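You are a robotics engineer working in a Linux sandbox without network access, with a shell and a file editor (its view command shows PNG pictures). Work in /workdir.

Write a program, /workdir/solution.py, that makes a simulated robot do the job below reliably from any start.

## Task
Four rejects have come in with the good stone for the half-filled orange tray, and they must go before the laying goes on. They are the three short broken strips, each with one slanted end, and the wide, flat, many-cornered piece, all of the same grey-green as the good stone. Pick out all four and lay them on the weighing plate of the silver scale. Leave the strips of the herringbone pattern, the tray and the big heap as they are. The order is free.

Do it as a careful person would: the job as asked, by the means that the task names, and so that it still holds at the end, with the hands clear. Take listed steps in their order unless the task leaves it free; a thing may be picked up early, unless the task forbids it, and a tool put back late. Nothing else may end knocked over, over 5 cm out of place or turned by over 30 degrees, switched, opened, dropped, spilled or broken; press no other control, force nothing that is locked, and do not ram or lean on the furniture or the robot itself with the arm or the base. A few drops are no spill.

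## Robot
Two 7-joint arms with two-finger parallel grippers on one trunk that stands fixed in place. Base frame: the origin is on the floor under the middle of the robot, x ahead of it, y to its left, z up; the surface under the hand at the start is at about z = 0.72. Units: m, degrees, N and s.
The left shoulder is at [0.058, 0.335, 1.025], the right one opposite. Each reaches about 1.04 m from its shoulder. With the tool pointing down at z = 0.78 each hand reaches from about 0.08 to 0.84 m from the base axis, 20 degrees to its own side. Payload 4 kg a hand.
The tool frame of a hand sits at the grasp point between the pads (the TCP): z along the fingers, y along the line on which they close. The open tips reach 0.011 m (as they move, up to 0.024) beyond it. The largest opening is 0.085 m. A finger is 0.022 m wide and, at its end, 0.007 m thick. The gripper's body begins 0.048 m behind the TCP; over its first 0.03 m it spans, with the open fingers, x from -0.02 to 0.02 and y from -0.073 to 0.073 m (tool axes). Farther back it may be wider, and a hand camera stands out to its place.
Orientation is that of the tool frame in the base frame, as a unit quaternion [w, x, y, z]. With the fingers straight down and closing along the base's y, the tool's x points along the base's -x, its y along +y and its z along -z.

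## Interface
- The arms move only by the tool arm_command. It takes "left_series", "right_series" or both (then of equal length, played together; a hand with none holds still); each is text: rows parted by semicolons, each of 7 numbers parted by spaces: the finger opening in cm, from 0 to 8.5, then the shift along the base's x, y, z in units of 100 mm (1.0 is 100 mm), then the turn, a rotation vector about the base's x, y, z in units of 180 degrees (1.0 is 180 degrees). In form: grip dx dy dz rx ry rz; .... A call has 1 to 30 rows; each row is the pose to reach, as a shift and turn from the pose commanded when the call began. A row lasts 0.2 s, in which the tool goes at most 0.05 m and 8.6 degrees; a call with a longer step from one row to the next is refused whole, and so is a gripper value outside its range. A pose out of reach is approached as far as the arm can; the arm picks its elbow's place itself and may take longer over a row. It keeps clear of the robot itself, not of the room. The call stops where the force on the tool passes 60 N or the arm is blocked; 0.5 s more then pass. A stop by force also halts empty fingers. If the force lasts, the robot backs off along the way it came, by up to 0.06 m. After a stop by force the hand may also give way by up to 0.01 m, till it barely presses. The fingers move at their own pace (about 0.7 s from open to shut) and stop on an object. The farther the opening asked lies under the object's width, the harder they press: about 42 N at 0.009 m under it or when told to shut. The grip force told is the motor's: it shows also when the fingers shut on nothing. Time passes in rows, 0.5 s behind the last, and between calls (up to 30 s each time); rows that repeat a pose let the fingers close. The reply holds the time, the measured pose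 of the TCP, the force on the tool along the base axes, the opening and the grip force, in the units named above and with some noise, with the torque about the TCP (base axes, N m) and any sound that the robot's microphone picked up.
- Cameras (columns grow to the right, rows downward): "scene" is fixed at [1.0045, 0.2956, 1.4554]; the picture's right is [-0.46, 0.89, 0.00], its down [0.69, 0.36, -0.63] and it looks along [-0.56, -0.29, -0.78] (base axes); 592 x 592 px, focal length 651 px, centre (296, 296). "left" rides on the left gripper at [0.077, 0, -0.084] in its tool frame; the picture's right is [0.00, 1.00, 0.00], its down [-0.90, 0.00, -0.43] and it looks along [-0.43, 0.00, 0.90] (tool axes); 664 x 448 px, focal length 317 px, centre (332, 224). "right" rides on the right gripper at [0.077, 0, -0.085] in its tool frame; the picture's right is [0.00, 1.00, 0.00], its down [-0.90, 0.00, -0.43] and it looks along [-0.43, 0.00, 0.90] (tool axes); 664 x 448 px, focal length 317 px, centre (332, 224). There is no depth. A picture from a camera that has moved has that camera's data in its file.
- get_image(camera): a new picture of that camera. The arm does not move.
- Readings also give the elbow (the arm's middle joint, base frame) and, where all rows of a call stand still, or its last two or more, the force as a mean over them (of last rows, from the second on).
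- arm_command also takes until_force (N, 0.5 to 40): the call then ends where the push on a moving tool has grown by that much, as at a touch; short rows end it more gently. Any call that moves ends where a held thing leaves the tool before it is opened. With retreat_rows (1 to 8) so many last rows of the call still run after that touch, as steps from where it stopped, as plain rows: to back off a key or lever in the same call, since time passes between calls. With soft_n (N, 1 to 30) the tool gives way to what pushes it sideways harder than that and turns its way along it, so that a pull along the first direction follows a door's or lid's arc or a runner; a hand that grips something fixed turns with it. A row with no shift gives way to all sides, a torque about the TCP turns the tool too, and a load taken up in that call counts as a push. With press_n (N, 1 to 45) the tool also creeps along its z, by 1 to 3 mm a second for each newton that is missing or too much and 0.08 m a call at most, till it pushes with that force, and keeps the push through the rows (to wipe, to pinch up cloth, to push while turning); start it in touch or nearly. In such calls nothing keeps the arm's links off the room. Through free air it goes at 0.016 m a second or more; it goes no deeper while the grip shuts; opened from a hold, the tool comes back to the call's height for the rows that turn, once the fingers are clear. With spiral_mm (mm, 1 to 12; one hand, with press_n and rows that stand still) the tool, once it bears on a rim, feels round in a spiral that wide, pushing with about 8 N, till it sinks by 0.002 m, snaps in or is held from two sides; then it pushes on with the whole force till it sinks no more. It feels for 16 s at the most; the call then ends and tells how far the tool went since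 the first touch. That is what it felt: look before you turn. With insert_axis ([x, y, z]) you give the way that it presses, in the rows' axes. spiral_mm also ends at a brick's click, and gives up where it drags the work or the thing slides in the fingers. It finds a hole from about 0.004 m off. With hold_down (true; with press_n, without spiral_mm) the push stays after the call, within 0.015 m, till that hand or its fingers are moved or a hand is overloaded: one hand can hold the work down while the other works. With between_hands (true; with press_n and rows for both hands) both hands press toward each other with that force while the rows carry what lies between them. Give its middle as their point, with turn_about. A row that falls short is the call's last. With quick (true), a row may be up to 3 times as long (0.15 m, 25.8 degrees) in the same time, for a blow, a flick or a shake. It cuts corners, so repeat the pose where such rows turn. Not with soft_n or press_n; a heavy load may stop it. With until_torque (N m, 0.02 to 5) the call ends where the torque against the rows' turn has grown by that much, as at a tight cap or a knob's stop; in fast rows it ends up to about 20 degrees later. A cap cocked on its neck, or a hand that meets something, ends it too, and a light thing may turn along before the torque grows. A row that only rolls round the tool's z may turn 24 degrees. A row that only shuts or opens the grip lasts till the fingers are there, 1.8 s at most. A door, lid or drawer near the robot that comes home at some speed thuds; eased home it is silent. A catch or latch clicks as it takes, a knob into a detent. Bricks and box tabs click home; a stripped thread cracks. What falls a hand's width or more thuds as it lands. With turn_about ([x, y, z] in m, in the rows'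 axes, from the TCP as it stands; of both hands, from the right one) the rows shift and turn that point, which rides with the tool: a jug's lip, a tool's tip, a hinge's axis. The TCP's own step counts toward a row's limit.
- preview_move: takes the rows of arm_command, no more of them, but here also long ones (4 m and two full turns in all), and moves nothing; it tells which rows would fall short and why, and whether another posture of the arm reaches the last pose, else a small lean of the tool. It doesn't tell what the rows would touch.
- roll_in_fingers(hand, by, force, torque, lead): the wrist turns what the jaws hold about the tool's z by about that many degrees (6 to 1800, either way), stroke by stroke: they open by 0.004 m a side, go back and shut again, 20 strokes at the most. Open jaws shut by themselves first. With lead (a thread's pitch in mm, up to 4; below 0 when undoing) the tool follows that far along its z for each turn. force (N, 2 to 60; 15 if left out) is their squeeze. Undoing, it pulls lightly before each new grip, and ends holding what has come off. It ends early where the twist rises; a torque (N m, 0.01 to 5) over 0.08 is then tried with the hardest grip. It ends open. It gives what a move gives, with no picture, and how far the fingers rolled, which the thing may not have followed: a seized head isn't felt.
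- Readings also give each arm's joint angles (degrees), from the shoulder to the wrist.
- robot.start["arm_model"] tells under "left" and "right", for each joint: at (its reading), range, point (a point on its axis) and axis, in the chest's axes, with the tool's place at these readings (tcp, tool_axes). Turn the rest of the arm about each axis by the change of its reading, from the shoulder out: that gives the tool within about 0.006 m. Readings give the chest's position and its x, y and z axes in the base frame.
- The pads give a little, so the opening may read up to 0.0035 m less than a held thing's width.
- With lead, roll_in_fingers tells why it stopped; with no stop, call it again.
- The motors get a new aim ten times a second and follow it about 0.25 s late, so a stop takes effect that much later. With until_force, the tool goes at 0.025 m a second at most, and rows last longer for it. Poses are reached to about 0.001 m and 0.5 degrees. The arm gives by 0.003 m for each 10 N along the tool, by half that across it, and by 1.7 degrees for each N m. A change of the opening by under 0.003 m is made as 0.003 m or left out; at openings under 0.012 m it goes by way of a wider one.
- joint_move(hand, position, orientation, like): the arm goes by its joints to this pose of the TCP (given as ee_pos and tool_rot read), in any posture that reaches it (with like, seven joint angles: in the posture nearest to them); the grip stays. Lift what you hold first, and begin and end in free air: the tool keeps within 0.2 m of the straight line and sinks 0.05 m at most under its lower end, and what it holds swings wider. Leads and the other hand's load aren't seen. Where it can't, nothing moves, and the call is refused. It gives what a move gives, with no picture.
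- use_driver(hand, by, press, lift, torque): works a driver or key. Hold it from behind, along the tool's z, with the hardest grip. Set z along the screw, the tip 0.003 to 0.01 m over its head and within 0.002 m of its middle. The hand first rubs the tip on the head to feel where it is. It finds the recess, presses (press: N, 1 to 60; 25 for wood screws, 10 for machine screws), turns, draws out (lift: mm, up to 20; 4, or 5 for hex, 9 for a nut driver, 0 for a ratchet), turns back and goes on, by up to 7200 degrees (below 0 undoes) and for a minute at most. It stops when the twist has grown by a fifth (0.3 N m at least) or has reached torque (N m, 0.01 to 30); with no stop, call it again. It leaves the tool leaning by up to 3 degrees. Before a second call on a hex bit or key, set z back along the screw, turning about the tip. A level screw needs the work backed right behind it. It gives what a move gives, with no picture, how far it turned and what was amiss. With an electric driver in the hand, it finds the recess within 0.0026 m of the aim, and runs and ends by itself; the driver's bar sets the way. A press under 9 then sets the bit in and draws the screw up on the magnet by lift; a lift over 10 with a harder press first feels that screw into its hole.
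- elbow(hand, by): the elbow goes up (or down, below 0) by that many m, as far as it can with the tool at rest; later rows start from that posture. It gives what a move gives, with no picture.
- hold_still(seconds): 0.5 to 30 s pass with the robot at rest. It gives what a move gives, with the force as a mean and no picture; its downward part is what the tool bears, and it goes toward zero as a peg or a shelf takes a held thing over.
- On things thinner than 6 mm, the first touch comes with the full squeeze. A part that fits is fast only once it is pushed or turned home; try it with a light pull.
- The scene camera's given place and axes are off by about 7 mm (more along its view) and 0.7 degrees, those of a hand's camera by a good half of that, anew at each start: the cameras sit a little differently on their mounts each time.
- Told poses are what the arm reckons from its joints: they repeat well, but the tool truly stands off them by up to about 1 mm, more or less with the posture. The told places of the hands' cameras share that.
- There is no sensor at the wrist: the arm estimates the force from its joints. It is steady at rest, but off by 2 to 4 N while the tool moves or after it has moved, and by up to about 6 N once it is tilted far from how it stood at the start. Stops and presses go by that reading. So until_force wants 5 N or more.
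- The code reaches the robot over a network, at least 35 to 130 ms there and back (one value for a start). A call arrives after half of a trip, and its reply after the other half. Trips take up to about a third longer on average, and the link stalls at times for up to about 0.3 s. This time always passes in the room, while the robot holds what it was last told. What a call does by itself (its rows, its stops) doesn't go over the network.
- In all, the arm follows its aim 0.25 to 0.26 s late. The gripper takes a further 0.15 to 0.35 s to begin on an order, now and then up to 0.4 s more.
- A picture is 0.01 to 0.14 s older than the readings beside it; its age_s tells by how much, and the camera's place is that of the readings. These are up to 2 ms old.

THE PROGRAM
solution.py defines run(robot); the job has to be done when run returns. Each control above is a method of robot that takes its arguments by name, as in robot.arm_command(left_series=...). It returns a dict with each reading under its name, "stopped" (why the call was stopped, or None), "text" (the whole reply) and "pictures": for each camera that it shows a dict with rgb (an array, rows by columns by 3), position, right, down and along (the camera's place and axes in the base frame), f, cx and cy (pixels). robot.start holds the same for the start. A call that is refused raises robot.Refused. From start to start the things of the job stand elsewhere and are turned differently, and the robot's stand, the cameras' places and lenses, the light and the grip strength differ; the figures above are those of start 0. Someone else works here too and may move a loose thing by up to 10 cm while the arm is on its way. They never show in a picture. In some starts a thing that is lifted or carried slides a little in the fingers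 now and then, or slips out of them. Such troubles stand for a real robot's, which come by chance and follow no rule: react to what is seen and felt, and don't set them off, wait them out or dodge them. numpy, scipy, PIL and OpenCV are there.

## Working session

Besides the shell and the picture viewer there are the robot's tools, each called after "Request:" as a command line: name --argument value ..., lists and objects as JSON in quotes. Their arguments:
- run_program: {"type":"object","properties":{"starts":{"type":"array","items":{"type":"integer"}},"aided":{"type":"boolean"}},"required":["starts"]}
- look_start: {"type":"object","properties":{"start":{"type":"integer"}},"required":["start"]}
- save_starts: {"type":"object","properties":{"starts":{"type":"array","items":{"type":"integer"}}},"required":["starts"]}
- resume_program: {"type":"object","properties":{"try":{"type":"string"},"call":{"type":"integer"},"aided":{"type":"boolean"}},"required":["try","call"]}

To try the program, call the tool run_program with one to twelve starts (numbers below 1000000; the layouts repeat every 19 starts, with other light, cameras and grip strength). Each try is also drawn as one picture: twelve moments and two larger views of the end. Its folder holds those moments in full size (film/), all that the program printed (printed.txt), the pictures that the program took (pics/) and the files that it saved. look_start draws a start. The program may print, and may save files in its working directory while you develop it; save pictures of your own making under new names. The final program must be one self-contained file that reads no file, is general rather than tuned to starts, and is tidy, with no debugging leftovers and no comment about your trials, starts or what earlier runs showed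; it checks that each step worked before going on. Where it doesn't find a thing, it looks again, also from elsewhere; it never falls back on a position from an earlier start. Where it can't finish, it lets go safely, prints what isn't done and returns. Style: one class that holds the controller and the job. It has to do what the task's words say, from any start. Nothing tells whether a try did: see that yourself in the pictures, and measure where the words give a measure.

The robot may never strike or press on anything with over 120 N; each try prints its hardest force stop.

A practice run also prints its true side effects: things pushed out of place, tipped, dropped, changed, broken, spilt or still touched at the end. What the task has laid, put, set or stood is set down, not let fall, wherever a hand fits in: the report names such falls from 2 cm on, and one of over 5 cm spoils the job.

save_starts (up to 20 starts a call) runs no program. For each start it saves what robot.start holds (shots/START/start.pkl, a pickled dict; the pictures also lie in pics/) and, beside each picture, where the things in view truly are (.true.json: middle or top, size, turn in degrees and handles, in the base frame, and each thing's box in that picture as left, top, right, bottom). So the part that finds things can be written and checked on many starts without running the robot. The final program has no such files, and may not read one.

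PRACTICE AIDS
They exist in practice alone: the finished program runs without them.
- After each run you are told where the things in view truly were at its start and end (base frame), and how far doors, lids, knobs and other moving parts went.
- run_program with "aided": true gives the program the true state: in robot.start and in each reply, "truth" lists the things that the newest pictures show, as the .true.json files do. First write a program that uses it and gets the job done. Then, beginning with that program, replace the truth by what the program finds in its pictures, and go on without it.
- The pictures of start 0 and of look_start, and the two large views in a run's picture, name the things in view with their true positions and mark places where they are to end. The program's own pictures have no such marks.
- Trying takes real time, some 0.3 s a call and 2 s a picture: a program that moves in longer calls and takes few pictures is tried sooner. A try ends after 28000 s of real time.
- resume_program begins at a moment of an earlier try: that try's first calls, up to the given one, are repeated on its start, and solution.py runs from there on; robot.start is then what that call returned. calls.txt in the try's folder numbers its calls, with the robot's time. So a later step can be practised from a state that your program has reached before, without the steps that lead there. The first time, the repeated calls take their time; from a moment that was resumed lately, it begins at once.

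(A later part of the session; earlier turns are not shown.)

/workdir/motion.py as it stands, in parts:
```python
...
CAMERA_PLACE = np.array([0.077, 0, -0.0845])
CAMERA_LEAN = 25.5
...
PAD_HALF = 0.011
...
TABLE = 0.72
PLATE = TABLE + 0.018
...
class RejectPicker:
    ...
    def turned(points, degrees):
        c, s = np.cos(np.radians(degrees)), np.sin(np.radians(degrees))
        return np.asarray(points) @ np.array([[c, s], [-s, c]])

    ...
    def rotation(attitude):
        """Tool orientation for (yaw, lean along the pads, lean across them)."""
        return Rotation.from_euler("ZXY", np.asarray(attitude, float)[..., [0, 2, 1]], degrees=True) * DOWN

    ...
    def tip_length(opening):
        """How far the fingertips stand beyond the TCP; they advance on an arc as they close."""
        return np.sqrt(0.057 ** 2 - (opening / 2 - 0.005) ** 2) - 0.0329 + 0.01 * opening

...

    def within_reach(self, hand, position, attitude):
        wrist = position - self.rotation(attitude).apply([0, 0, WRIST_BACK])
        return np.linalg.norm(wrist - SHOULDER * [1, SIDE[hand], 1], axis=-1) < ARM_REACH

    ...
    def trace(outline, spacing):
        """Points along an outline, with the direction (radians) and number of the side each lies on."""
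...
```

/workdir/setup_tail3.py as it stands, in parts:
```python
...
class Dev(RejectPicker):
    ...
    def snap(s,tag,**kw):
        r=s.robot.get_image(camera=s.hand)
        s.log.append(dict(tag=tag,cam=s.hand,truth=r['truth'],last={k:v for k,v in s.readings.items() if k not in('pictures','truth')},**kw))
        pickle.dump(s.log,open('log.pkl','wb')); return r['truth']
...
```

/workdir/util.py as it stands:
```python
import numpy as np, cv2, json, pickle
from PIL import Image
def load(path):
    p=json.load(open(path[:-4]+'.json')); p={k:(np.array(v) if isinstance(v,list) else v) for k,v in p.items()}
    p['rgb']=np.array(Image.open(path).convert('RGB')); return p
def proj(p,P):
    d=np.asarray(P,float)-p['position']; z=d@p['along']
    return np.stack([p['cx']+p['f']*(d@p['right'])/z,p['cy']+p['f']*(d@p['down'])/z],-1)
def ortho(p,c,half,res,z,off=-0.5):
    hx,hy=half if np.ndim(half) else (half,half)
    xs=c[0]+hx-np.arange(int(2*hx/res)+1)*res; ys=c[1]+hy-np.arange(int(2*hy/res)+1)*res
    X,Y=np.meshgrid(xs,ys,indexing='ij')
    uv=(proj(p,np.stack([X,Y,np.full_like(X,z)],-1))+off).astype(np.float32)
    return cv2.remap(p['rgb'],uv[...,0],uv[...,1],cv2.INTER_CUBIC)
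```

Request:
run_program --starts '[12,15,16]' --aided true

```text
start 12: the program ran to its end; ended at 278 s after 174 calls; force stops 0; side effects: none; picture: runs/009_start12/film.png
truly, at the start (base frame, m): broken stone strip middle [0.728, 0.108, 0.729], turned -90.0 degrees; bench scale pan top [0.548, -0.1, 0.738], turned -90.0 degrees; broken stone strip middle [0.732, 0.017, 0.728], turned -90.0 degrees; broken stone strip middle [0.738, -0.073, 0.729], turned -90.0 degrees; broken stone piece middle [0.818, 0.041, 0.736], turned -90.0 degrees; bench scale middle [0.53, -0.1, 0.729], turned -90.0 degrees; bench scale tare button middle [0.444, -0.155, 0.739], slid to -0.0 (shut 0.0, open 0.002); laid stone strip middle [0.785, -0.118, 0.728], turned 48.0 degrees; laid stone strip middle [0.809, -0.117, 0.728], turned 48.0 degrees; laid stone strip middle [0.794, -0.065, 0.728], turned -42.0 degrees; laid stone strip middle [0.832, -0.116, 0.728], turned 48.0 degrees; laid stone strip middle [0.783, 0.145, 0.728], turned -42.0 degrees; laid stone strip middle [0.818, -0.064, 0.728], turned -42.0 degrees; laid stone strip middle [0.774, 0.092, 0.728], turned 48.0 degrees; laid stone strip middle [0.78, -0.013, 0.728], turned 48.0 degrees; laid stone strip middle [0.856, -0.114, 0.728], turned 48.0 degrees
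truly, at the end (base frame, m): broken stone strip middle [0.81, 0.109, 0.736], turned -28.0 degrees; bench scale pan top [0.548, -0.1, 0.738], turned -90.0 degrees; broken stone strip middle [0.84, -0.023, 0.736], turned 3.0 degrees; broken stone strip middle [0.738, -0.073, 0.729], turned -90.0 degrees; broken stone piece middle [0.777, 0.03, 0.736], turned -83.0 degrees; bench scale tare button middle [0.444, -0.155, 0.739], slid to -0.0 (shut 0.0, open 0.002); bench scale middle [0.53, -0.1, 0.729], turned -90.0 degrees
truly, parts that move: bench scale tare button slides from 0 (shut) to 2 (open) mm: -0 at the start, -0 to -0 on the way, -0 at the end

start 15: the program ran to its end; ended at 256 s after 168 calls; force stops 0; side effects: none; picture: runs/009_start15/film.png
truly, at the start (base frame, m): broken stone strip middle [0.728, 0.108, 0.729], turned -90.0 degrees; bench scale pan top [0.548, -0.1, 0.738], turned -90.0 degrees; broken stone strip middle [0.732, 0.018, 0.728], turned -90.0 degrees; broken stone strip middle [0.738, -0.073, 0.729], turned -90.0 degrees; broken stone piece middle [0.818, 0.042, 0.736], turned -90.0 degrees; bench scale tare button middle [0.444, -0.155, 0.739], slid to -0.0 (shut 0.0, open 0.002); bench scale middle [0.53, -0.1, 0.729], turned -90.0 degrees; laid stone strip middle [0.785, -0.118, 0.728], turned 48.0 degrees; laid stone strip middle [0.809, -0.117, 0.728], turned 48.0 degrees; laid stone strip middle [0.794, -0.065, 0.728], turned -42.0 degrees; laid stone strip middle [0.833, -0.115, 0.728], turned 48.0 degrees; laid stone strip middle [0.78, -0.013, 0.728], turned 48.0 degrees; laid stone strip middle [0.818, -0.063, 0.728], turned -42.0 degrees; laid stone strip middle [0.783, 0.145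, 0.728], turned -42.0 degrees; laid stone strip middle [0.856, -0.114, 0.728], turned 48.0 degrees; laid stone strip middle [0.803, -0.012, 0.728], turned 48.0 degrees
truly, at the end (base frame, m): broken stone strip middle [0.802, 0.107, 0.736], turned -1.0 degrees; bench scale pan top [0.548, -0.1, 0.738], turned -90.0 degrees; broken stone strip middle [0.843, -0.022, 0.736], turned -42.0 degrees; broken stone strip middle [0.811, -0.052, 0.736], turned -34.0 degrees; broken stone piece middle [0.775, 0.03, 0.735], turned -51.0 degrees; bench scale tare button middle [0.444, -0.155, 0.739], slid to -0.0 (shut 0.0, open 0.002); bench scale middle [0.53, -0.1, 0.729], turned -90.0 degrees
truly, parts that move: bench scale tare button slides from 0 (shut) to 2 (open) mm: -0 at the start, -0 to -0 on the way, -0 at the end

start 16: the program ran to its end; ended at 255 s after 167 calls; force stops 0; side effects: none; picture: runs/009_start16/film.png
truly, at the start (base frame, m): broken stone strip middle [0.728, 0.108, 0.729], turned -90.0 degrees; bench scale pan top [0.548, -0.1, 0.738], turned -90.0 degrees; broken stone strip middle [0.732, 0.017, 0.728], turned -90.0 degrees; broken stone strip middle [0.738, -0.073, 0.729], turned -90.0 degrees; broken stone piece middle [0.818, 0.041, 0.736], turned -90.0 degrees; bench scale tare button middle [0.444, -0.155, 0.739], slid to -0.0 (shut 0.0, open 0.002); bench scale middle [0.53, -0.1, 0.729], turned -90.0 degrees; laid stone strip middle [0.783, 0.145, 0.728], turned -42.0 degrees; laid stone strip middle [0.774, 0.092, 0.728], turned 48.0 degrees; laid stone strip middle [0.798, 0.093, 0.728], turned 48.0 degrees; laid stone strip middle [0.807, 0.147, 0.728], turned -42.0 degrees; laid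 stone strip middle [0.789, 0.04, 0.728], turned -42.0 degrees; laid stone strip middle [0.822, 0.095, 0.728], turned 48.0 degrees; laid stone strip middle [0.831, 0.148, 0.728], turned -42.0 degrees; laid stone strip middle [0.78, -0.013, 0.728], turned 48.0 degrees; laid stone strip middle [0.813, 0.042, 0.728], turned -42.0 degrees
truly, at the end (base frame, m): broken stone strip middle [0.812, 0.105, 0.736], turned -6.0 degrees; bench scale pan top [0.548, -0.1, 0.738], turned -90.0 degrees; broken stone strip middle [0.848, -0.025, 0.736], turned -42.0 degrees; broken stone strip middle [0.811, -0.049, 0.736], turned -48.0 degrees; broken stone piece middle [0.78, 0.028, 0.736], turned -112.0 degrees; bench scale tare button middle [0.444, -0.155, 0.739], slid to -0.0 (shut 0.0, open 0.002); bench scale middle [0.53, -0.1, 0.729], turned -90.0 degrees
truly, parts that move: bench scale tare button slides from 0 (shut) to 2 (open) mm: -0 at the start, -0 to -0 on the way, -0 at the end
```

```bash
cd /workdir && cat > vision.py <<'E'

    def photograph(self):
        """A picture from the working hand, with the tool's pose and a mask of what the fingers leave visible."""
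        picture = self.robot.get_image(camera=self.hand)["pictures"][self.hand]
        view = dict(hand=self.hand, position=self.position, orientation=self.orientation, f=picture["f"],
                    middle=np.array([picture["cx"], picture["cy"]]) - 0.5,
                    colour=np.log(np.asarray(picture["rgb"], np.float32)[..., :3] + 20))
        if self.hand not in self.mounts:
            self.mounts[self.hand] = self.mount_from_pads(view)
        view["clear"] = np.ones(view["colour"].shape[:2], np.uint8)
        inner, tip = self.gap / 2, self.tip_length(self.gap)
        pad = [(x, y, z) for x in (-0.013, 0.013) for y in (inner - 0.002, inner + 0.011) for z in (tip - 0.04, tip + 0.002)]
        link = [(x, y, z) for x in (-0.022, 0.022) for y, z in
                ((inner + 0.002, tip - 0.04), (inner + 0.032, tip - 0.05), (0.085, -0.07), (0.01, -0.075))]
        for part in (np.array(pad), np.array(pad[::2] + link)):
            for side in (1, -1):
                corners = self.pixels(view, part * [1, side, 1], *self.mounts[self.hand])
                cv2.fillConvexPoly(view["clear"], cv2.convexHull(np.int32(corners)), 0)
        view["clear"][-25:] = 0
        return view

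    @staticmethod
    def pixels(view, points, place, axes):
        """Where points given in the tool frame show, for a camera with this place and these axes."""
        local = (points - place) @ axes
        return view["middle"] + view["f"] * local[..., :2] / np.maximum(local[..., 2:], 0.001)

    def mount_from_pads(self, view):
        """The camera's true place on the hand: the one that puts the pads' outlines where the picture has them."""
        lines = [np.linspace([-PAD_HALF, y, -0.022], [-PAD_HALF, y, 0.004], 14) for y in (self.gap / 2, -self.gap / 2)]
        lines += [np.linspace([-0.005, y, PAD_HALF], [0.005, y, PAD_HALF], 14) for y in (self.gap / 2, -self.gap / 2)]
        spots = self.pixels(view, np.array(lines), CAMERA_PLACE, CAMERA_AXES)
        normals = (spots[:, -1:] - spots[:, :1])[..., ::-1] * [1, -1]
        normals *= np.sign((view["middle"][0] - spots[:, :1, :1]) * normals[..., :1])
        normals /= np.linalg.norm(normals, axis=-1, keepdims=True)
        place = CAMERA_PLACE
        for step, count, blur in ((0.0015, 12, 2.5), (0.0005, 5, 1.2), (0.0001, 7, 1.0)):
            grey = cv2.GaussianBlur(view["colour"].mean(2), (0, 0), blur)
            places = place + step * (np.indices([2 * count + 1] * 3).reshape(3, -1).T - count)
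            spots = self.pixels(view, np.array(lines), places[:, None, None], CAMERA_AXES)
            outside, inside = (cv2.remap(grey, np.float32(spots + k * blur * normals).reshape(len(places), -1, 2),
                                         None, cv2.INTER_LINEAR) for k in (1, -1))
            place = places[(outside - inside).mean(1).argmax()]
        return place, CAMERA_AXES

    @staticmethod
    def grid(low, high, cell):
        return np.stack(np.meshgrid(np.arange(low[0], high[0], cell), np.arange(low[1], high[1], cell), indexing="ij"), -1)

    def flatten(self, view, grid, height):
        """The picture laid out on a level plane, and where on the plane it is valid."""
        points = np.dstack([grid, np.full(grid.shape[:2], height)]) - view["position"]
        spots = np.float32(self.pixels(view, points @ view["orientation"].as_matrix(), *self.mounts[view["hand"]]))
        return (cv2.remap(view["colour"], spots, None, cv2.INTER_LINEAR, borderMode=cv2.BORDER_REPLICATE),
                cv2.remap(view["clear"], spots, None, cv2.INTER_NEAREST))

    def level_camera(self, views, low, high):
        """Turn the camera about the fingertips until overlapping views of the pattern agree."""
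        hand, grid = views[0]["hand"], self.grid(low, high, 0.0015)
        place, axes = self.mounts[hand]

        def mismatch(turn, blur):
            twist = Rotation.from_rotvec(np.radians(turn)).as_matrix()
            self.mounts[hand] = (twist @ place, twist @ axes)
            layers, seen = [], []
            for view in views:
                colour, clear = self.flatten(view, grid, PATTERN)
                grey = colour[..., 1]
                layers.append(cv2.GaussianBlur(grey, (0, 0), blur) - cv2.GaussianBlur(grey, (0, 0), 3 * blur))
                seen.append(cv2.erode(clear, np.ones((9, 9))))
            layers, seen = np.array(layers) * seen, np.array(seen)
            agreement = (layers.sum(0) ** 2 - (layers ** 2).sum(0)).sum()
            return -agreement / ((layers ** 2).sum(0) * (seen.sum(0) - 1.0)).sum() + 0.002 * np.sum(turn ** 2)

        turn = np.zeros(3)
        for blur in (1.6, 0.8):
            simplex = turn + np.vstack([np.zeros(3), 0.5 * np.eye(3)])
            turn = minimize(mismatch, turn, (blur,), "Nelder-Mead", options=dict(initial_simplex=simplex, xatol=0.03, fatol=1)).x
        return turn, mismatch(np.zeros(3), 0.8), mismatch(turn, 0.8)

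    def evidence(self, views, grid, height):
        """Maps on a level plane, averaged over the views: edges (complex, by doubled angle), clutter and greenness."""
        cell = grid[1, 0, 0] - grid[0, 0, 0]
        edge, clutter, green, seen = np.zeros(grid.shape[:2], np.complex64), *np.zeros((3, *grid.shape[:2]), np.float32)
        for view in views:
            colour, clear = self.flatten(view, grid, height)
            clear = cv2.erode(clear, np.ones((5, 5)))
            if not clear.any():
                continue
            colour = cv2.GaussianBlur(colour, (0, 0), max(0.6, 0.0006 / cell))
            slope = (cv2.Sobel(colour, -1, 0, 1) + 1j * cv2.Sobel(colour, -1, 1, 0)) * np.float32(0.001 / max(8 * min(cell, 0.001), 1e-9))
            power = (np.abs(slope) ** 2).mean(2)
            scale = cv2.GaussianBlur(power, (0, 0), max(1.5, 0.0015 / cell)) + 0.5 * power + FAINT_EDGE ** 2
            edge -= clear * (slope ** 2).mean(2) / scale
            clutter += clear * power / (power + CLUTTER_EDGE ** 2)
            green += clear * (colour[..., 1] - colour[..., 0] - self.neutral[view["hand"]])
            seen += clear
        weight = 1 / np.maximum(seen, 1)
        return dict(edge=edge * weight, clutter=clutter * weight, green=green * weight, seen=seen)

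    def match(self, views, outlines, height, low, high, cell, spacing=0.003, plain=True):
        """Best score of any of the outlines with its origin at each cell of a box, and which outline that is."""
        margin = int(max(np.abs(outline).max() for outline in outlines) / cell) + 2
        grid = self.grid(np.subtract(low, margin * cell), np.add(high, margin * cell), cell)
        maps = self.evidence(views, grid, height)
        rows, columns = np.subtract(grid.shape[:2], 2 * margin)
        real, imaginary = maps["edge"].real.copy(), maps["edge"].imag.copy()
        flaws = maps["clutter"] + np.clip(-8 * maps["green"] - 0.5, 0, 1) + (maps["seen"] == 0)

        def mean(layer, points):
            cells = np.rint(points / cell).astype(int) + margin
            return sum(layer[i:i + rows, j:j + columns] for i, j in cells) / len(cells)

        best, choice = np.full((rows, columns), -np.inf), np.zeros((rows, columns), int)
        for number, outline in enumerate(outlines):
            points, directions, sides = self.trace(outline, spacing)
            scores = []
            for side in np.unique(sides):
                doubled = np.float32(2 * directions[sides == side][0])
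                scores.append(mean(real * np.cos(doubled) + imaginary * np.sin(doubled), points[sides == side]))
            score = (np.min(scores, 0) + np.mean(scores, 0)) / 2
            if plain:
                score -= mean(flaws, self.interior(outline))
            choice[score > best] = number
            best = np.maximum(best, score)
        return best, choice, grid[margin:margin + rows, margin:margin + columns]

    def interior(self, outline):
        """Points spread over a convex outline's face, clear of its edges."""
        spacing = np.sqrt(cv2.contourArea(np.float32(outline * 1000)) / 50) / 1000
        points = self.grid(outline.min(0), outline.max(0), spacing).reshape(-1, 2)
        return points[self.depth_in(outline, points) > 0.003]

    @staticmethod
    def depth_in(outline, points):
        """How far points lie inside a convex outline; negative outside."""
        sides = np.roll(outline, -1, 0) - outline
        normals = sides[:, ::-1] * [-1, 1] / np.linalg.norm(sides, axis=1, keepdims=True)
        normals *= np.sign((outline.mean(0) - outline[0]) @ normals[0])
        return (np.asarray(points) @ normals.T - (outline * normals).sum(1)).min(-1)
E
cat > offline.py <<'E'
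import pickle,glob,types,time,sys,json
import numpy as np, cv2
from PIL import Image
from util import load
HEAD='''from scipy.optimize import minimize
CAMERA_AXES = Rotation.from_euler("xz", [-CAMERA_LEAN, 90], degrees=True).as_matrix()
PATTERN = TABLE + 0.012
FAINT_EDGE = 0.03
CLUTTER_EDGE = 0.06
'''
def runpics(d):
    L=pickle.load(open(d+'/log.pkl','rb')); fs=[f for f in sorted(glob.glob(d+'/pics/*.png')) if not f.split('/')[-1].startswith('000')]
    return [dict(l,file=f) for l,f in zip(L,fs)]
def shoot(d,l):
    d.hand=l['cam']; d.readings=l['last']; p=load(l['file'])
    d.robot=types.SimpleNamespace(get_image=lambda camera:{'pictures':{camera:p}})
    v=d.photograph(); v['rgb']=p['rgb']; v['log']=l; return v
PIECE_T = np.array([(31.4,9.6),(28.4,-11.4),(15,-27.8),(-11,-17.8),(-28,-0.2),(-22.4,14.2),(10.4,30.4)])/1000
STRIP_T = np.array([(7,28.5),(-7,28.5),(-7,-16.5),(7,-28.5)])/1000
E
cat > t1.py <<'E'
from offline import *
exec(open('motion.py').read()+open('vision.py').read()); exec(HEAD)
o=[]
for run,tag in [('009_start15','survey2'),('009_start12','survey1'),('004_start9','survey'),('004_start14','survey')]:
    L=runpics('runs/'+run); d=RejectPicker(types.SimpleNamespace(start={})); d.mounts={}
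    v0=shoot(d,L[0]); d.neutral={'left':np.median((v0['colour'][...,1]-v0['colour'][...,0])[:260])}
    V=[shoot(d,l) for l in L if l['tag']==tag]
    c=np.mean([v['position'][:2] for v in V[-4:]],0)+[0.09,0]
    t=time.time(); print(run,(d.mounts['left'][0]-CAMERA_PLACE)*1000,d.level_camera(V,c-[0.07,0.15],c+[0.1,0.15]),time.time()-t)
    g=d.grid(c-[0.13,0.17],c+[0.1,0.17],0.0007); row=[]
    for z in (0.732,0.740):
        m=d.evidence(V,g,z)
        hsv=np.dstack([(np.angle(m['edge'])/2/np.pi%1*179),np.full(g.shape[:2],200),np.clip(np.abs(m['edge'])*255,0,255)]).astype(np.uint8)
        row.append(cv2.cvtColor(hsv,cv2.COLOR_HSV2RGB)[::-1,::-1])
    row.append(cv2.cvtColor((m['clutter']*255).astype(np.uint8),cv2.COLOR_GRAY2RGB)[::-1,::-1])
    a=V[-2]['rgb']*(0.5+0.5*V[-2]['clear'][...,None]); row.append(cv2.resize(a.astype(np.uint8),row[0].shape[1::-1]))
    o.append(np.hstack(row)[:328,:1940])
Image.fromarray(np.vstack(o)).save('view/a.png')
E
time python3 t1.py
```

```text
009_start15 [ 0.3 -1.2  9.7] (array([0.11861559, 0.0107237 , 0.05928755]), np.float64(-0.70588669139197), np.float64(-0.7135030273332993)) 0.37479376792907715
009_start12 [-3.  -1.8  2.6] (array([-0.24904064,  0.26819859,  0.33172212]), np.float64(-0.6676223852389098), np.float64(-0.8164151896761848)) 0.44100189208984375
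004_start9 [-0.6 -2.3  4.6] (array([-0.31058138,  0.9824934 ,  0.17276831]), np.float64(-0.5013965047266034), np.float64(-0.8108984507106313)) 0.27962183952331543
004_start14 [-2.2 -0.2  1.1] (array([0.28820393, 0.12829391, 0.70880385]), np.float64(-0.42871894874705635), np.float64(-0.7843876022374906)) 0.27216315269470215
real	0m3.389s
user	0m3.374s
sys	0m0.156s
```

View /workdir/view/a.png

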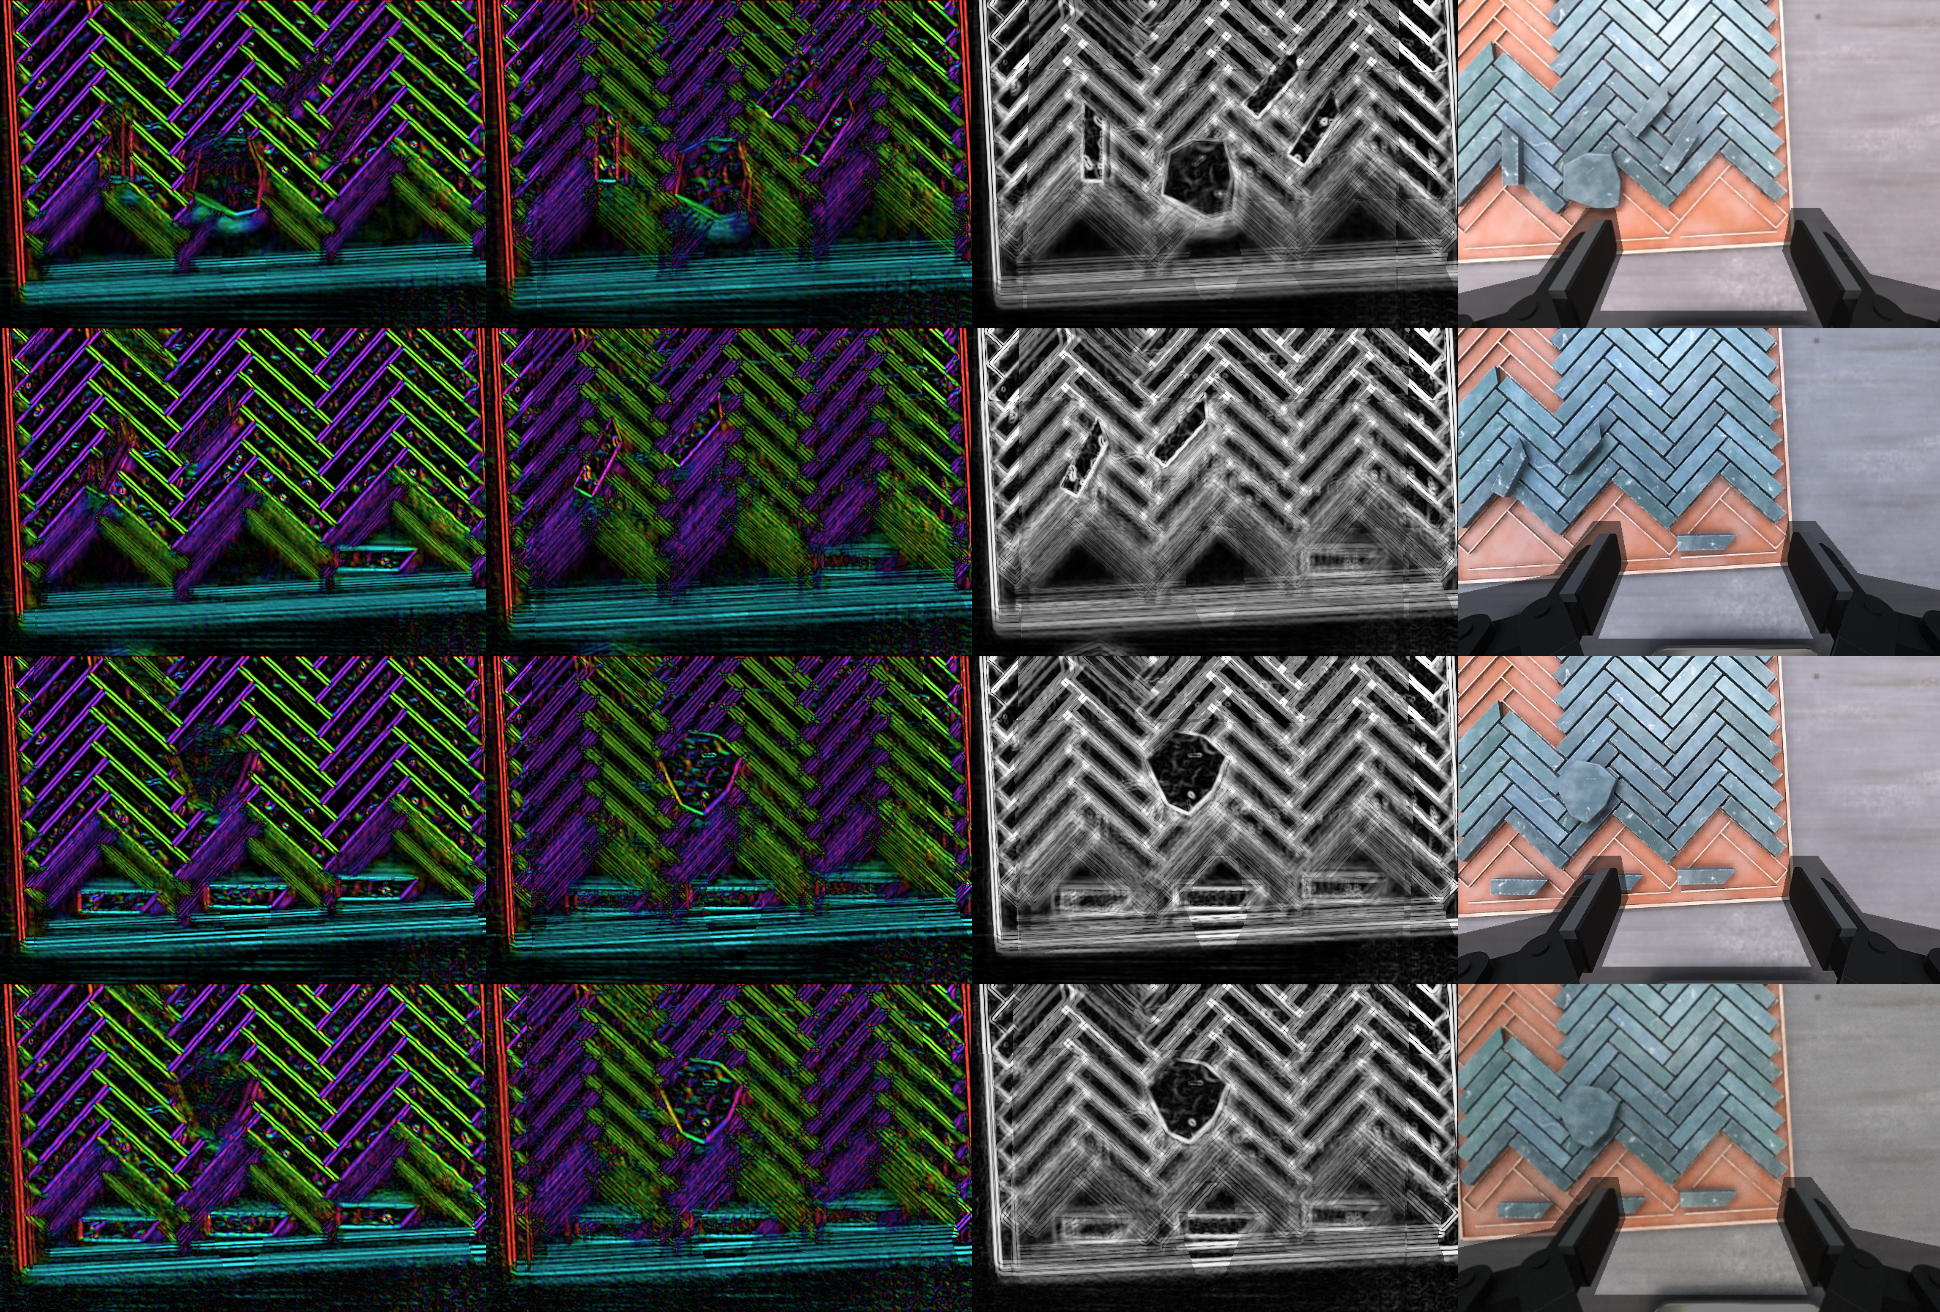

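```bash
cd /workdir && cat > t2.py <<'E'
from offline import *
exec(open('motion.py').read()+open('vision.py').read()); exec(HEAD)
for a in sys.argv[2:]: exec(a)
def sets():
    for run in sorted(glob.glob('runs/00[4789]_*')):
        try: L=runpics(run)
        except: continue
        for tag in ('survey','survey0','survey1','survey2'):
            if any(l['tag']==tag for l in L): yield run,tag,L
ALL=list(sets())
def prep(run,tag,L):
    d=RejectPicker(types.SimpleNamespace(start={})); d.mounts={}
    v0=shoot(d,L[0]); d.neutral={'left':np.median((v0['colour'][...,1]-v0['colour'][...,0])[:260])}
    V=[shoot(d,l) for l in L if l['tag']==tag]
    c=np.mean([v['position'][:2] for v in V[-4:]],0)+[0.09,0]
    d.level_camera(V,c-[0.07,0.15],c+[0.1,0.15])
    T={tuple(t['centre']):t for v in V for t in v['log']['truth'] if t['name'].startswith('broken')}
    return d,V,c,list(T.values())
def work(k):
    run,tag,L=ALL[k]; d,V,c,T=prep(run,tag,L); t0=time.time()
    outl=[d.turned(STRIP_T*[s,1],a) for s in (1,-1) for a in range(0,360,5)]
    zs=[0.728,0.732,0.736,0.740,0.746]; R=[d.match(V,outl,z,c-[0.24,0.17],c+[0.11,0.17],0.001,0.004) for z in zs]
    S=np.array([r[0] for r in R]); best=S.max(0); g=R[0][2]; out=[]
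    for n in range(6):
        i=np.unravel_index(best.argmax(),best.shape); z=S[:,i[0],i[1]].argmax(); p=g[i]
        near=[t for t in T if 'strip' in t['name'] and np.linalg.norm(p-t['centre'][:2])<0.008]
        out.append(('%.2f'%best[i])+('[z%d/%d e%.1f]'%(zs[z]*1000-700,near[0]['centre'][2]*1000-696,1000*np.linalg.norm(p-near[0]['centre'][:2])) if near else ' X(%.2f,%.2f,%d)'%(*(p-c),zs[z]*1000-700)))
        best[np.linalg.norm(g-p,axis=-1)<0.02]=-9
    return '%s %s n=%d %s'%(run[5:],tag[6:],sum('strip' in t['name'] for t in T),' '.join(out))
if __name__=='__main__':
    from multiprocessing import Pool
    cv2.setNumThreads(1)
    with Pool(2) as P:
        for r in P.imap(work,range(0,len(ALL),int(sys.argv[1]))): print(r,flush=True)
E
export OMP_NUM_THREADS=1; time python3 t2.py 1
```

```text
004_start1  n=3 0.57[z32/32 e0.2] 0.42[z32/33 e0.2] 0.38 X(0.03,0.08,32) 0.34 X(0.11,-0.13,32) 0.32[z36/33 e1.0] 0.30 X(0.05,-0.09,32)
004_start11  n=3 0.53[z32/32 e1.0] 0.36[z32/33 e0.5] 0.35[z32/33 e0.5] 0.35 X(0.03,0.08,28) 0.29 X(0.07,0.02,28) 0.26 X(0.06,-0.02,32)
004_start14  n=3 0.46[z32/32 e0.3] 0.38[z32/33 e0.3] 0.35[z32/33 e1.3] 0.34 X(0.03,0.08,32) 0.31 X(0.11,-0.13,32) 0.30 X(0.06,-0.02,32)
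004_start17  n=3 0.61[z32/32 e1.0] 0.39[z32/33 e0.9] 0.33 X(0.03,0.08,32) 0.30 X(0.06,-0.13,32) 0.29 X(0.06,-0.02,32) 0.29[z36/33 e1.9]
004_start4  n=3 0.57[z32/32 e0.8] 0.37[z32/33 e0.8] 0.36 X(0.03,0.08,32) 0.29[z36/33 e0.8] 0.27 X(0.01,-0.08,32) 0.27 X(0.06,-0.02,32)
004_start7  n=3 0.42[z32/32 e0.8] 0.37 X(0.03,0.08,32) 0.35[z32/33 e0.8] 0.31[z32/33 e1.0] 0.29 X(0.06,-0.02,32) 0.27 X(0.05,-0.09,32)
004_start9  n=3 0.61[z32/32 e0.4] 0.44[z32/33 e0.4] 0.37 X(0.03,0.08,32) 0.34 X(0.11,-0.13,32) 0.30 X(0.06,-0.13,32) 0.30[z32/33 e1.8]
007_start10 0 n=6 0.47[z32/32 e1.0] 0.39 X(0.03,0.08,32) 0.36[z32/33 e0.9] 0.33[z32/33 e0.2] 0.29 X(0.06,-0.02,32) 0.26 X(-0.02,-0.14,32)
007_start10 1 n=5 0.43[z32/32 e1.3] 0.40 X(0.03,0.08,32) 0.36[z32/33 e0.8] 0.30 X(0.06,-0.02,32) 0.26 X(-0.01,0.02,32) 0.26 X(0.01,-0.08,32)
007_start10 2 n=3 0.51[z32/32 e0.8] 0.36 X(0.03,0.08,32) 0.35[z32/33 e1.2] 0.30 X(0.05,-0.09,32) 0.29 X(0.06,-0.02,32) 0.26 X(-0.02,-0.14,32)
007_start13 0 n=6 0.61[z32/32 e0.9] 0.41 X(0.03,0.08,32) 0.39[z32/33 e0.1] 0.38[z32/33 e0.1] 0.36 X(0.11,-0.13,32) 0.33 X(0.06,-0.02,32)
007_start13 1 n=5 0.62[z32/32 e1.1] 0.59 X(-0.01,0.07,32) 0.37 X(0.03,0.08,32) 0.36 X(-0.03,0.07,32) 0.29 X(0.06,-0.02,32) 0.27 X(0.06,-0.13,28)
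007_start13 2 n=3 0.64[z32/32 e0.1] 0.41 X(-0.01,0.07,32) 0.36 X(0.03,0.08,32) 0.30 X(0.11,-0.13,32) 0.29 X(0.06,-0.02,32) 0.28 X(-0.02,0.02,32)
007_start3 0 n=6 0.51[z32/32 e1.0] 0.38[z32/33 e0.1] 0.35 X(0.03,0.08,32) 0.33 X(0.11,-0.13,32) 0.31 X(0.09,-0.13,32) 0.30[z32/33 e0.1]
007_start3 1 n=6 0.49[z32/32 e1.0] 0.35 X(0.03,0.08,32) 0.31 X(0.11,-0.13,32) 0.30 X(0.05,-0.09,32) 0.30 X(0.06,-0.02,32) 0.29 X(-0.02,-0.14,32)
007_start3 2 n=3 0.50[z32/32 e0.1] 0.37 X(0.03,0.08,32) 0.29 X(-0.02,-0.14,32) 0.29 X(0.06,-0.02,32) 0.29 X(0.09,-0.13,32) 0.28 X(0.01,-0.08,32)
007_start5 0 n=6 0.46[z32/32 e1.5] 0.36 X(0.03,0.08,32) 0.34[z32/33 e2.2] 0.32[z32/33 e2.2] 0.30 X(0.07,0.02,32) 0.28 X(0.06,-0.02,32)
007_start5 1 n=5 0.44[z32/32 e1.4] 0.34 X(0.03,0.08,32) 0.28 X(0.05,-0.09,32) 0.28 X(0.01,-0.08,32) 0.28 X(0.06,-0.02,32) 0.27 X(0.07,0.02,32)
007_start5 2 n=3 0.36 X(0.03,0.08,32) 0.29[z32/34 e1.3] 0.29 X(0.06,-0.02,32) 0.29 X(0.05,-0.09,32) 0.28 X(0.09,-0.13,32) 0.27 X(-0.02,0.02,32)
008_start14 0 n=3 0.53[z32/32 e1.0] 0.40[z32/33 e1.5] 0.36 X(0.03,0.08,32) 0.33[z32/33 e2.0] 0.31 X(0.11,-0.13,32) 0.30 X(0.06,-0.02,32)
008_start14 1 n=3 0.49[z32/32 e0.2] 0.40 X(0.03,0.08,32) 0.34[z32/33 e1.2] 0.31[z32/33 e1.6] 0.30 X(0.06,-0.02,32) 0.29 X(-0.02,0.02,32)
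008_start14 2 n=3 0.47[z32/32 e0.1] 0.41[z32/33 e1.1] 0.40 X(0.03,0.08,32) 0.32 X(0.11,-0.13,32) 0.30 X(0.06,-0.02,32) 0.29 X(0.10,-0.02,32)
008_start6 0 n=3 0.58[z32/32 e1.1] 0.38 X(0.03,0.08,32) 0.38[z32/33 e0.2] 0.34[z32/33 e0.8] 0.30 X(0.06,-0.02,32) 0.30 X(0.05,-0.09,32)
008_start6 1 n=3 0.58[z32/32 e1.2] 0.42 X(0.03,0.08,32) 0.41[z32/33 e0.3] 0.36[z32/33 e1.2] 0.31 X(0.06,-0.02,32) 0.30 X(0.09,-0.13,32)
008_start6 2 n=3 0.40 X(0.03,0.08,32) 0.31[z40/40 e0.1] 0.31 X(0.06,-0.02,32) 0.30 X(0.05,-0.09,32) 0.30 X(0.11,-0.13,32) 0.30 X(0.00,0.08,32)
008_start8 0 n=3 0.59[z32/32 e0.8] 0.41 X(0.03,0.08,32) 0.40[z32/33 e1.3] 0.38[z32/33 e0.8] 0.30 X(0.05,-0.09,32) 0.30 X(0.07,0.02,32)
008_start8 1 n=3 0.61[z32/32 e1.3] 0.39 X(0.03,0.08,32) 0.35[z32/33 e1.3] 0.34[z32/33 e1.9] 0.29 X(0.06,-0.13,32) 0.28 X(0.09,-0.13,32)
008_start8 2 n=3 0.39 X(0.03,0.08,32) 0.29[z36/34 e0.2] 0.28[z40/40 e1.0] 0.28 X(0.04,-0.13,32) 0.28 X(0.05,-0.09,32) 0.27 X(0.06,-0.03,32)
009_start12 0 n=3 0.48[z32/32 e1.1] 0.37[z32/33 e1.1] 0.35 X(0.03,0.08,32) 0.31 X(0.11,-0.13,32) 0.28 X(0.01,-0.08,32) 0.28 X(-0.02,-0.14,32)
009_start12 1 n=3 0.31[z40/40 e1.0] 0.30 X(0.11,-0.13,32) 0.29 X(-0.01,0.07,32) 0.29 X(0.06,-0.02,32) 0.28 X(0.01,-0.08,32) 0.27 X(-0.02,-0.14,32)
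009_start12 2 n=3 0.39 X(0.08,-0.02,32) 0.38 X(0.06,-0.02,32) 0.32 X(0.03,-0.02,32) 0.31 X(0.10,-0.02,32) 0.30[z40/40 e0.0] 0.29 X(-0.01,0.07,32)
009_start15 0 n=3 0.53[z32/32 e1.0] 0.40 X(0.03,0.08,32) 0.34[z32/33 e1.0] 0.34[z32/33 e1.3] 0.31 X(0.06,-0.02,32) 0.30 X(0.05,-0.09,32)
009_start15 1 n=3 0.40 X(-0.01,0.07,32) 0.31[z40/40 e0.2] 0.30 X(-0.02,0.02,32) 0.30[z40/40 e0.2] 0.29 X(0.11,-0.13,32) 0.29 X(-0.03,0.06,32)
009_start15 2 n=3 0.35 X(-0.01,0.07,32) 0.33 X(0.03,0.08,32) 0.29[z40/40 e2.0] 0.28 X(0.11,-0.13,32) 0.27 X(-0.03,0.06,32) 0.26 X(-0.02,-0.14,32)
009_start16 0 n=3 0.58[z32/32 e1.3] 0.42 X(0.03,0.08,32) 0.37[z32/33 e1.3] 0.34[z32/33 e0.1] 0.29 X(0.06,-0.02,32) 0.29 X(0.06,-0.13,32)
009_start16 1 n=3 0.34 X(-0.01,0.07,32) 0.31[z40/40 e1.0] 0.29 X(0.06,-0.02,32) 0.28 X(-0.02,0.03,32) 0.28 X(0.04,0.07,32) 0.28 X(0.01,0.12,32)
009_start16 2 n=3 0.35[z40/40 e1.2] 0.33 X(0.09,-0.13,32) 0.32 X(0.01,-0.03,32) 0.31 X(-0.01,0.07,32) 0.29 X(0.11,-0.13,32) 0.29 X(0.08,-0.02,32)
real	0m50.249s
user	1m35.974s
sys	0m0.829s
```

```bash
cd /workdir && python3 - <<'E'
s=open('vision.py').read()
a=s.index("    def evidence("); b=s.index("    def interior(")
new='''    @staticmethod
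    def opened(image, size, cell):
        """The image without bright features narrower than size."""
        width = 2 * round(size / cell / 2) + 1
        return cv2.morphologyEx(image, cv2.MORPH_OPEN, cv2.getStructuringElement(cv2.MORPH_ELLIPSE, (width, width)))

    def evidence(self, views, grid, height):
        """Maps on a level plane, averaged over the views: edges (complex, by doubled angle), clutter and greenness."""
        cell = grid[1, 0, 0] - grid[0, 0, 0]
        edge, clutter, green, seen = np.zeros(grid.shape[:2], np.complex64), *np.zeros((3, *grid.shape[:2]), np.float32)
        for view in views:
            colour, clear = self.flatten(view, grid, height)
            clear = cv2.erode(clear, np.ones((5, 5)))
            if not clear.any():
                continue
            tint = colour[..., 1] - colour[..., 0] - self.neutral[view["hand"]]
            blur = max(1, 0.001 / cell)
            layers = np.dstack([cv2.GaussianBlur(self.opened(colour.mean(2), SPECK, cell), (0, 0), BLUR * blur),
                                TINT_GAIN * cv2.GaussianBlur(np.maximum(tint, -0.15), (0, 0), blur)])
            slope = (cv2.Sobel(layers, -1, 0, 1) + 1j * cv2.Sobel(layers, -1, 1, 0)) * np.float32(blur / 8)
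            power = (np.abs(slope) ** 2).sum(2)
            scale = LOCAL * cv2.GaussianBlur(power, (0, 0), 1.5 * blur) + (1 - LOCAL) * power + FAINT_EDGE ** 2
            edge -= clear * (slope ** 2).sum(2) / scale
            clutter += clear * power / (power + CLUTTER_EDGE ** 2)
            green += clear * tint
            seen += clear
        weight = 1 / np.maximum(seen, 1)
        return dict(edge=edge * weight, clutter=clutter * weight, green=green * weight, seen=seen)

    def match(self, views, outlines, height, low, high, cell, spacing=0.003, plain=True):
        """Best score of any of the outlines with its origin at each cell of a box, and which outline that is."""
        margin = int(max(np.abs(outline).max() for outline in outlines) / cell) + 2
        grid = self.grid(np.subtract(low, margin * cell), np.add(high, margin * cell), cell)
        maps = self.evidence(views, grid, height)
        rows, columns = np.subtract(grid.shape[:2], 2 * margin)
        real, imaginary = maps["edge"].real.copy(), maps["edge"].imag.copy()
        flaws = CW * maps["clutter"] + (maps["seen"] == 0)
        if height < PLATE + 0.005:
            stone = np.clip(cv2.GaussianBlur(maps["green"], (0, 0), 0.001 / cell) / STONE_GREEN, 0, 1)
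            flaws += 1 - stone
        else:
            flaws += np.clip(-8 * maps["green"] - 0.5, 0, 1)
        if height < PATTERN + 0.005:
            flaws += self.opened(np.uint8(cv2.GaussianBlur(maps["green"], (0, 0), 0.002 / cell) > 0.5 * STONE_GREEN), 0.022, cell)

        def mean(layer, points):
            cells = np.rint(points / cell).astype(int) + margin
            return sum(layer[i:i + rows, j:j + columns] for i, j in cells) / len(cells)

        best, choice = np.full((rows, columns), -np.inf), np.zeros((rows, columns), int)
        for number, outline in enumerate(outlines):
            points, directions, sides = self.trace(outline, spacing)
            scores = []
            for side in np.unique(sides):
                doubled = np.float32(2 * directions[sides == side][0])
                scores.append(mean(real * np.cos(doubled) + imaginary * np.sin(doubled), points[sides == side]))
            score = MW * np.min(scores, 0) + (1 - MW) * np.mean(scores, 0)
            if plain:
                score -= mean(flaws, self.interior(outline))
            choice[score > best] = number
            best = np.maximum(best, score)
        return best, choice, grid[margin:margin + rows, margin:margin + columns]

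'''
open('vision.py','w').write(s[:a]+new+s[b:])
s=open('offline.py').read()
s=s.replace("CLUTTER_EDGE = 0.06\n","CLUTTER_EDGE = 0.06\nSPECK=0.004;BLUR=0.7;TINT_GAIN=1.0;LOCAL=0.5;CW=1;MW=0.5;STONE_GREEN=0.1\n")
open('offline.py','w').write(s)
s=open('t2.py').read()
a=s.index("    S=np.array([r[0]"); 
s=s[:a]+'''    S=np.array([r[0] for r in R]); g=R[0][2]; out=[]; U=[]
    for t in T:
        if not any(np.linalg.norm(np.subtract(t['centre'],u['centre']))<0.005 for u in U): U.append(t)
    F=S.copy()
    for t in U:
        dist=np.linalg.norm(g-t['centre'][:2],axis=-1); F[:,dist<(0.03 if 'strip' in t['name'] else 0.0)]=-9
        if 'strip' in t['name'] and dist.min()<0.002:
            z=t['centre'][2]; cls='edge' if t['tilt']>20 else 'table' if z<0.7255 else 'floor' if z<0.733 else 'pattern' if z<0.739 else 'plate'
            out.append((cls,S[:,dist<0.004].max()))
    for name,sl in (('Xlow',slice(0,3)),('X40',slice(3,4)),('X46',slice(4,5))):
        f=F[sl].max(0); i=np.unravel_index(f.argmax(),f.shape); out.append((name,f.max()))
    return out
if __name__=='__main__':
    from multiprocessing import Pool
    cv2.setNumThreads(1); A={}
    idx=[k for k in range(len(ALL)) if sys.argv[1]=='1' or ALL[k][1] in('survey1','survey2') or k%3==0]
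    with Pool(2) as P:
        for r in P.imap(work,idx):
            for n,v in r: A.setdefault(n,[]).append(v)
    print(sys.argv[2:])
    for n in sorted(A): print('  ',n,len(A[n]),np.round(sorted(A[n],reverse=n[0]=='X')[:9],2),'med %.2f'%np.median(A[n]))
'''
open('t2.py','w').write(s)
E
export OMP_NUM_THREADS=1; time python3 t2.py 2; python3 t2.py 2 FAINT_EDGE=0.015;  python3 t2.py 2 FAINT_EDGE=0.015 BLUR=1.0; python3 t2.py 2 FAINT_EDGE=0.015 LOCAL=0; python3 t2.py 2 FAINT_EDGE=0.015 SPECK=0.001;  python3 t2.py 2 FAINT_EDGE=0.015 MW=0.2; python3 t2.py 2 FAINT_EDGE=0.015 CLUTTER_EDGE=0.03
```

```text
[]
   X40 23 [0.37 0.32 0.28 0.27 0.27 0.27 0.26 0.26 0.25] med 0.24
   X46 23 [0.33 0.32 0.31 0.3  0.3  0.28 0.26 0.26 0.25] med 0.22
   Xlow 23 [-0.19 -0.2  -0.22 -0.22 -0.22 -0.22 -0.23 -0.23 -0.23] med -0.24
   edge 1 [0.36] med 0.36
   floor 34 [0.6  0.62 0.65 0.65 0.66 0.67 0.68 0.68 0.69] med 0.73
   pattern 18 [0.34 0.35 0.38 0.4  0.4  0.4  0.42 0.42 0.42] med 0.42
   plate 1 [0.38] med 0.38
   table 16 [-0.63 -0.21 -0.19 -0.12 -0.07 -0.05 -0.02  0.03  0.06] med 0.05
['FAINT_EDGE=0.015']
   X40 23 [0.41 0.37 0.34 0.32 0.32 0.31 0.3  0.29 0.29] med 0.26
   X46 23 [0.33 0.32 0.32 0.31 0.31 0.3  0.3  0.3  0.3 ] med 0.28
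   Xlow 23 [-0.12 -0.14 -0.15 -0.15 -0.15 -0.16 -0.17 -0.18 -0.18] med -0.18
   edge 1 [0.44] med 0.44
   floor 34 [0.67 0.7  0.71 0.72 0.72 0.73 0.74 0.74 0.74] med 0.78
   pattern 18 [0.37 0.37 0.41 0.43 0.43 0.44 0.47 0.48 0.49] med 0.49
   plate 1 [0.45] med 0.45
   table 16 [-0.61 -0.19 -0.17 -0.12 -0.06 -0.04 -0.01  0.04  0.09] med 0.07
['FAINT_EDGE=0.015', 'BLUR=1.0']
   X40 23 [0.41 0.37 0.34 0.3  0.3  0.29 0.29 0.28 0.28] med 0.26
   X46 23 [0.32 0.32 0.31 0.31 0.3  0.3  0.29 0.29 0.29] med 0.26
   Xlow 23 [-0.12 -0.15 -0.16 -0.16 -0.16 -0.17 -0.17 -0.17 -0.17] med -0.18
   edge 1 [0.45] med 0.45
   floor 34 [0.69 0.72 0.72 0.73 0.73 0.74 0.76 0.76 0.76] med 0.79
   pattern 18 [0.36 0.36 0.39 0.42 0.43 0.44 0.45 0.46 0.46] med 0.48
   plate 1 [0.44] med 0.44
   table 16 [-0.6  -0.2  -0.17 -0.09 -0.06 -0.04 -0.01  0.04  0.1 ] med 0.07
['FAINT_EDGE=0.015', 'LOCAL=0']
   X40 23 [0.4  0.36 0.33 0.32 0.32 0.31 0.31 0.3  0.3 ] med 0.29
   X46 23 [0.36 0.35 0.33 0.31 0.3  0.3  0.29 0.29 0.29] med 0.27
   Xlow 23 [-0.17 -0.18 -0.19 -0.21 -0.21 -0.21 -0.21 -0.21 -0.21] med -0.22
   edge 1 [0.44] med 0.44
   floor 34 [0.62 0.62 0.63 0.64 0.65 0.65 0.65 0.66 0.66] med 0.68
   pattern 18 [0.37 0.38 0.39 0.41 0.41 0.42 0.42 0.42 0.44] med 0.47
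   plate 1 [0.43] med 0.43
   table 16 [-0.6  -0.2  -0.15 -0.08 -0.06  0.    0.02  0.04  0.11] med 0.07
['FAINT_EDGE=0.015', 'SPECK=0.001']
   X40 23 [0.41 0.35 0.33 0.33 0.31 0.31 0.31 0.3  0.29] med 0.25
   X46 23 [0.34 0.32 0.32 0.31 0.3  0.3  0.3  0.3  0.3 ] med 0.29
   Xlow 23 [-0.14 -0.15 -0.16 -0.18 -0.18 -0.18 -0.19 -0.19 -0.19] med -0.20
   edge 1 [0.29] med 0.29
   floor 34 [0.5  0.5  0.52 0.55 0.56 0.57 0.59 0.6  0.6 ] med 0.67
   pattern 18 [0.28 0.34 0.36 0.36 0.37 0.37 0.42 0.43 0.47] med 0.47
   plate 1 [0.41] med 0.41
   table 16 [-0.67 -0.21 -0.16 -0.14 -0.06 -0.05 -0.02  0.04  0.09] med 0.07
['FAINT_EDGE=0.015', 'MW=0.2']
   X40 23 [0.61 0.57 0.52 0.52 0.5  0.5  0.48 0.47 0.46] med 0.44
   X46 23 [0.55 0.53 0.52 0.52 0.51 0.48 0.46 0.46 0.45] med 0.42
   Xlow 23 [ 0.03  0.03  0.02  0.02  0.01  0.01  0.   -0.   -0.01] med -0.02
   edge 1 [0.49] med 0.49
   floor 34 [0.72 0.74 0.75 0.79 0.79 0.8  0.8  0.8  0.81] med 0.85
   pattern 18 [0.45 0.47 0.48 0.49 0.52 0.53 0.56 0.57 0.58] med 0.59
   plate 1 [0.54] med 0.54
   table 16 [-0.57 -0.17 -0.12 -0.04  0.03  0.05  0.07  0.08  0.14] med 0.11
['FAINT_EDGE=0.015', 'CLUTTER_EDGE=0.03']
   X40 23 [0.33 0.29 0.25 0.24 0.22 0.22 0.21 0.21 0.2 ] med 0.17
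   X46 23 [0.26 0.24 0.23 0.23 0.23 0.22 0.21 0.21 0.21] med 0.20
   Xlow 23 [-0.21 -0.22 -0.22 -0.23 -0.24 -0.24 -0.24 -0.24 -0.25] med -0.28
   edge 1 [0.3] med 0.30
   floor 34 [0.57 0.58 0.58 0.59 0.59 0.59 0.61 0.62 0.63] med 0.67
   pattern 18 [0.25 0.26 0.27 0.3  0.3  0.31 0.33 0.37 0.41] med 0.41
   plate 1 [0.29] med 0.29
   table 16 [-0.79 -0.33 -0.32 -0.22 -0.15 -0.13 -0.12  0.03  0.04] med 0.04
real	0m34.749s
user	1m6.017s
sys	0m0.367s
```

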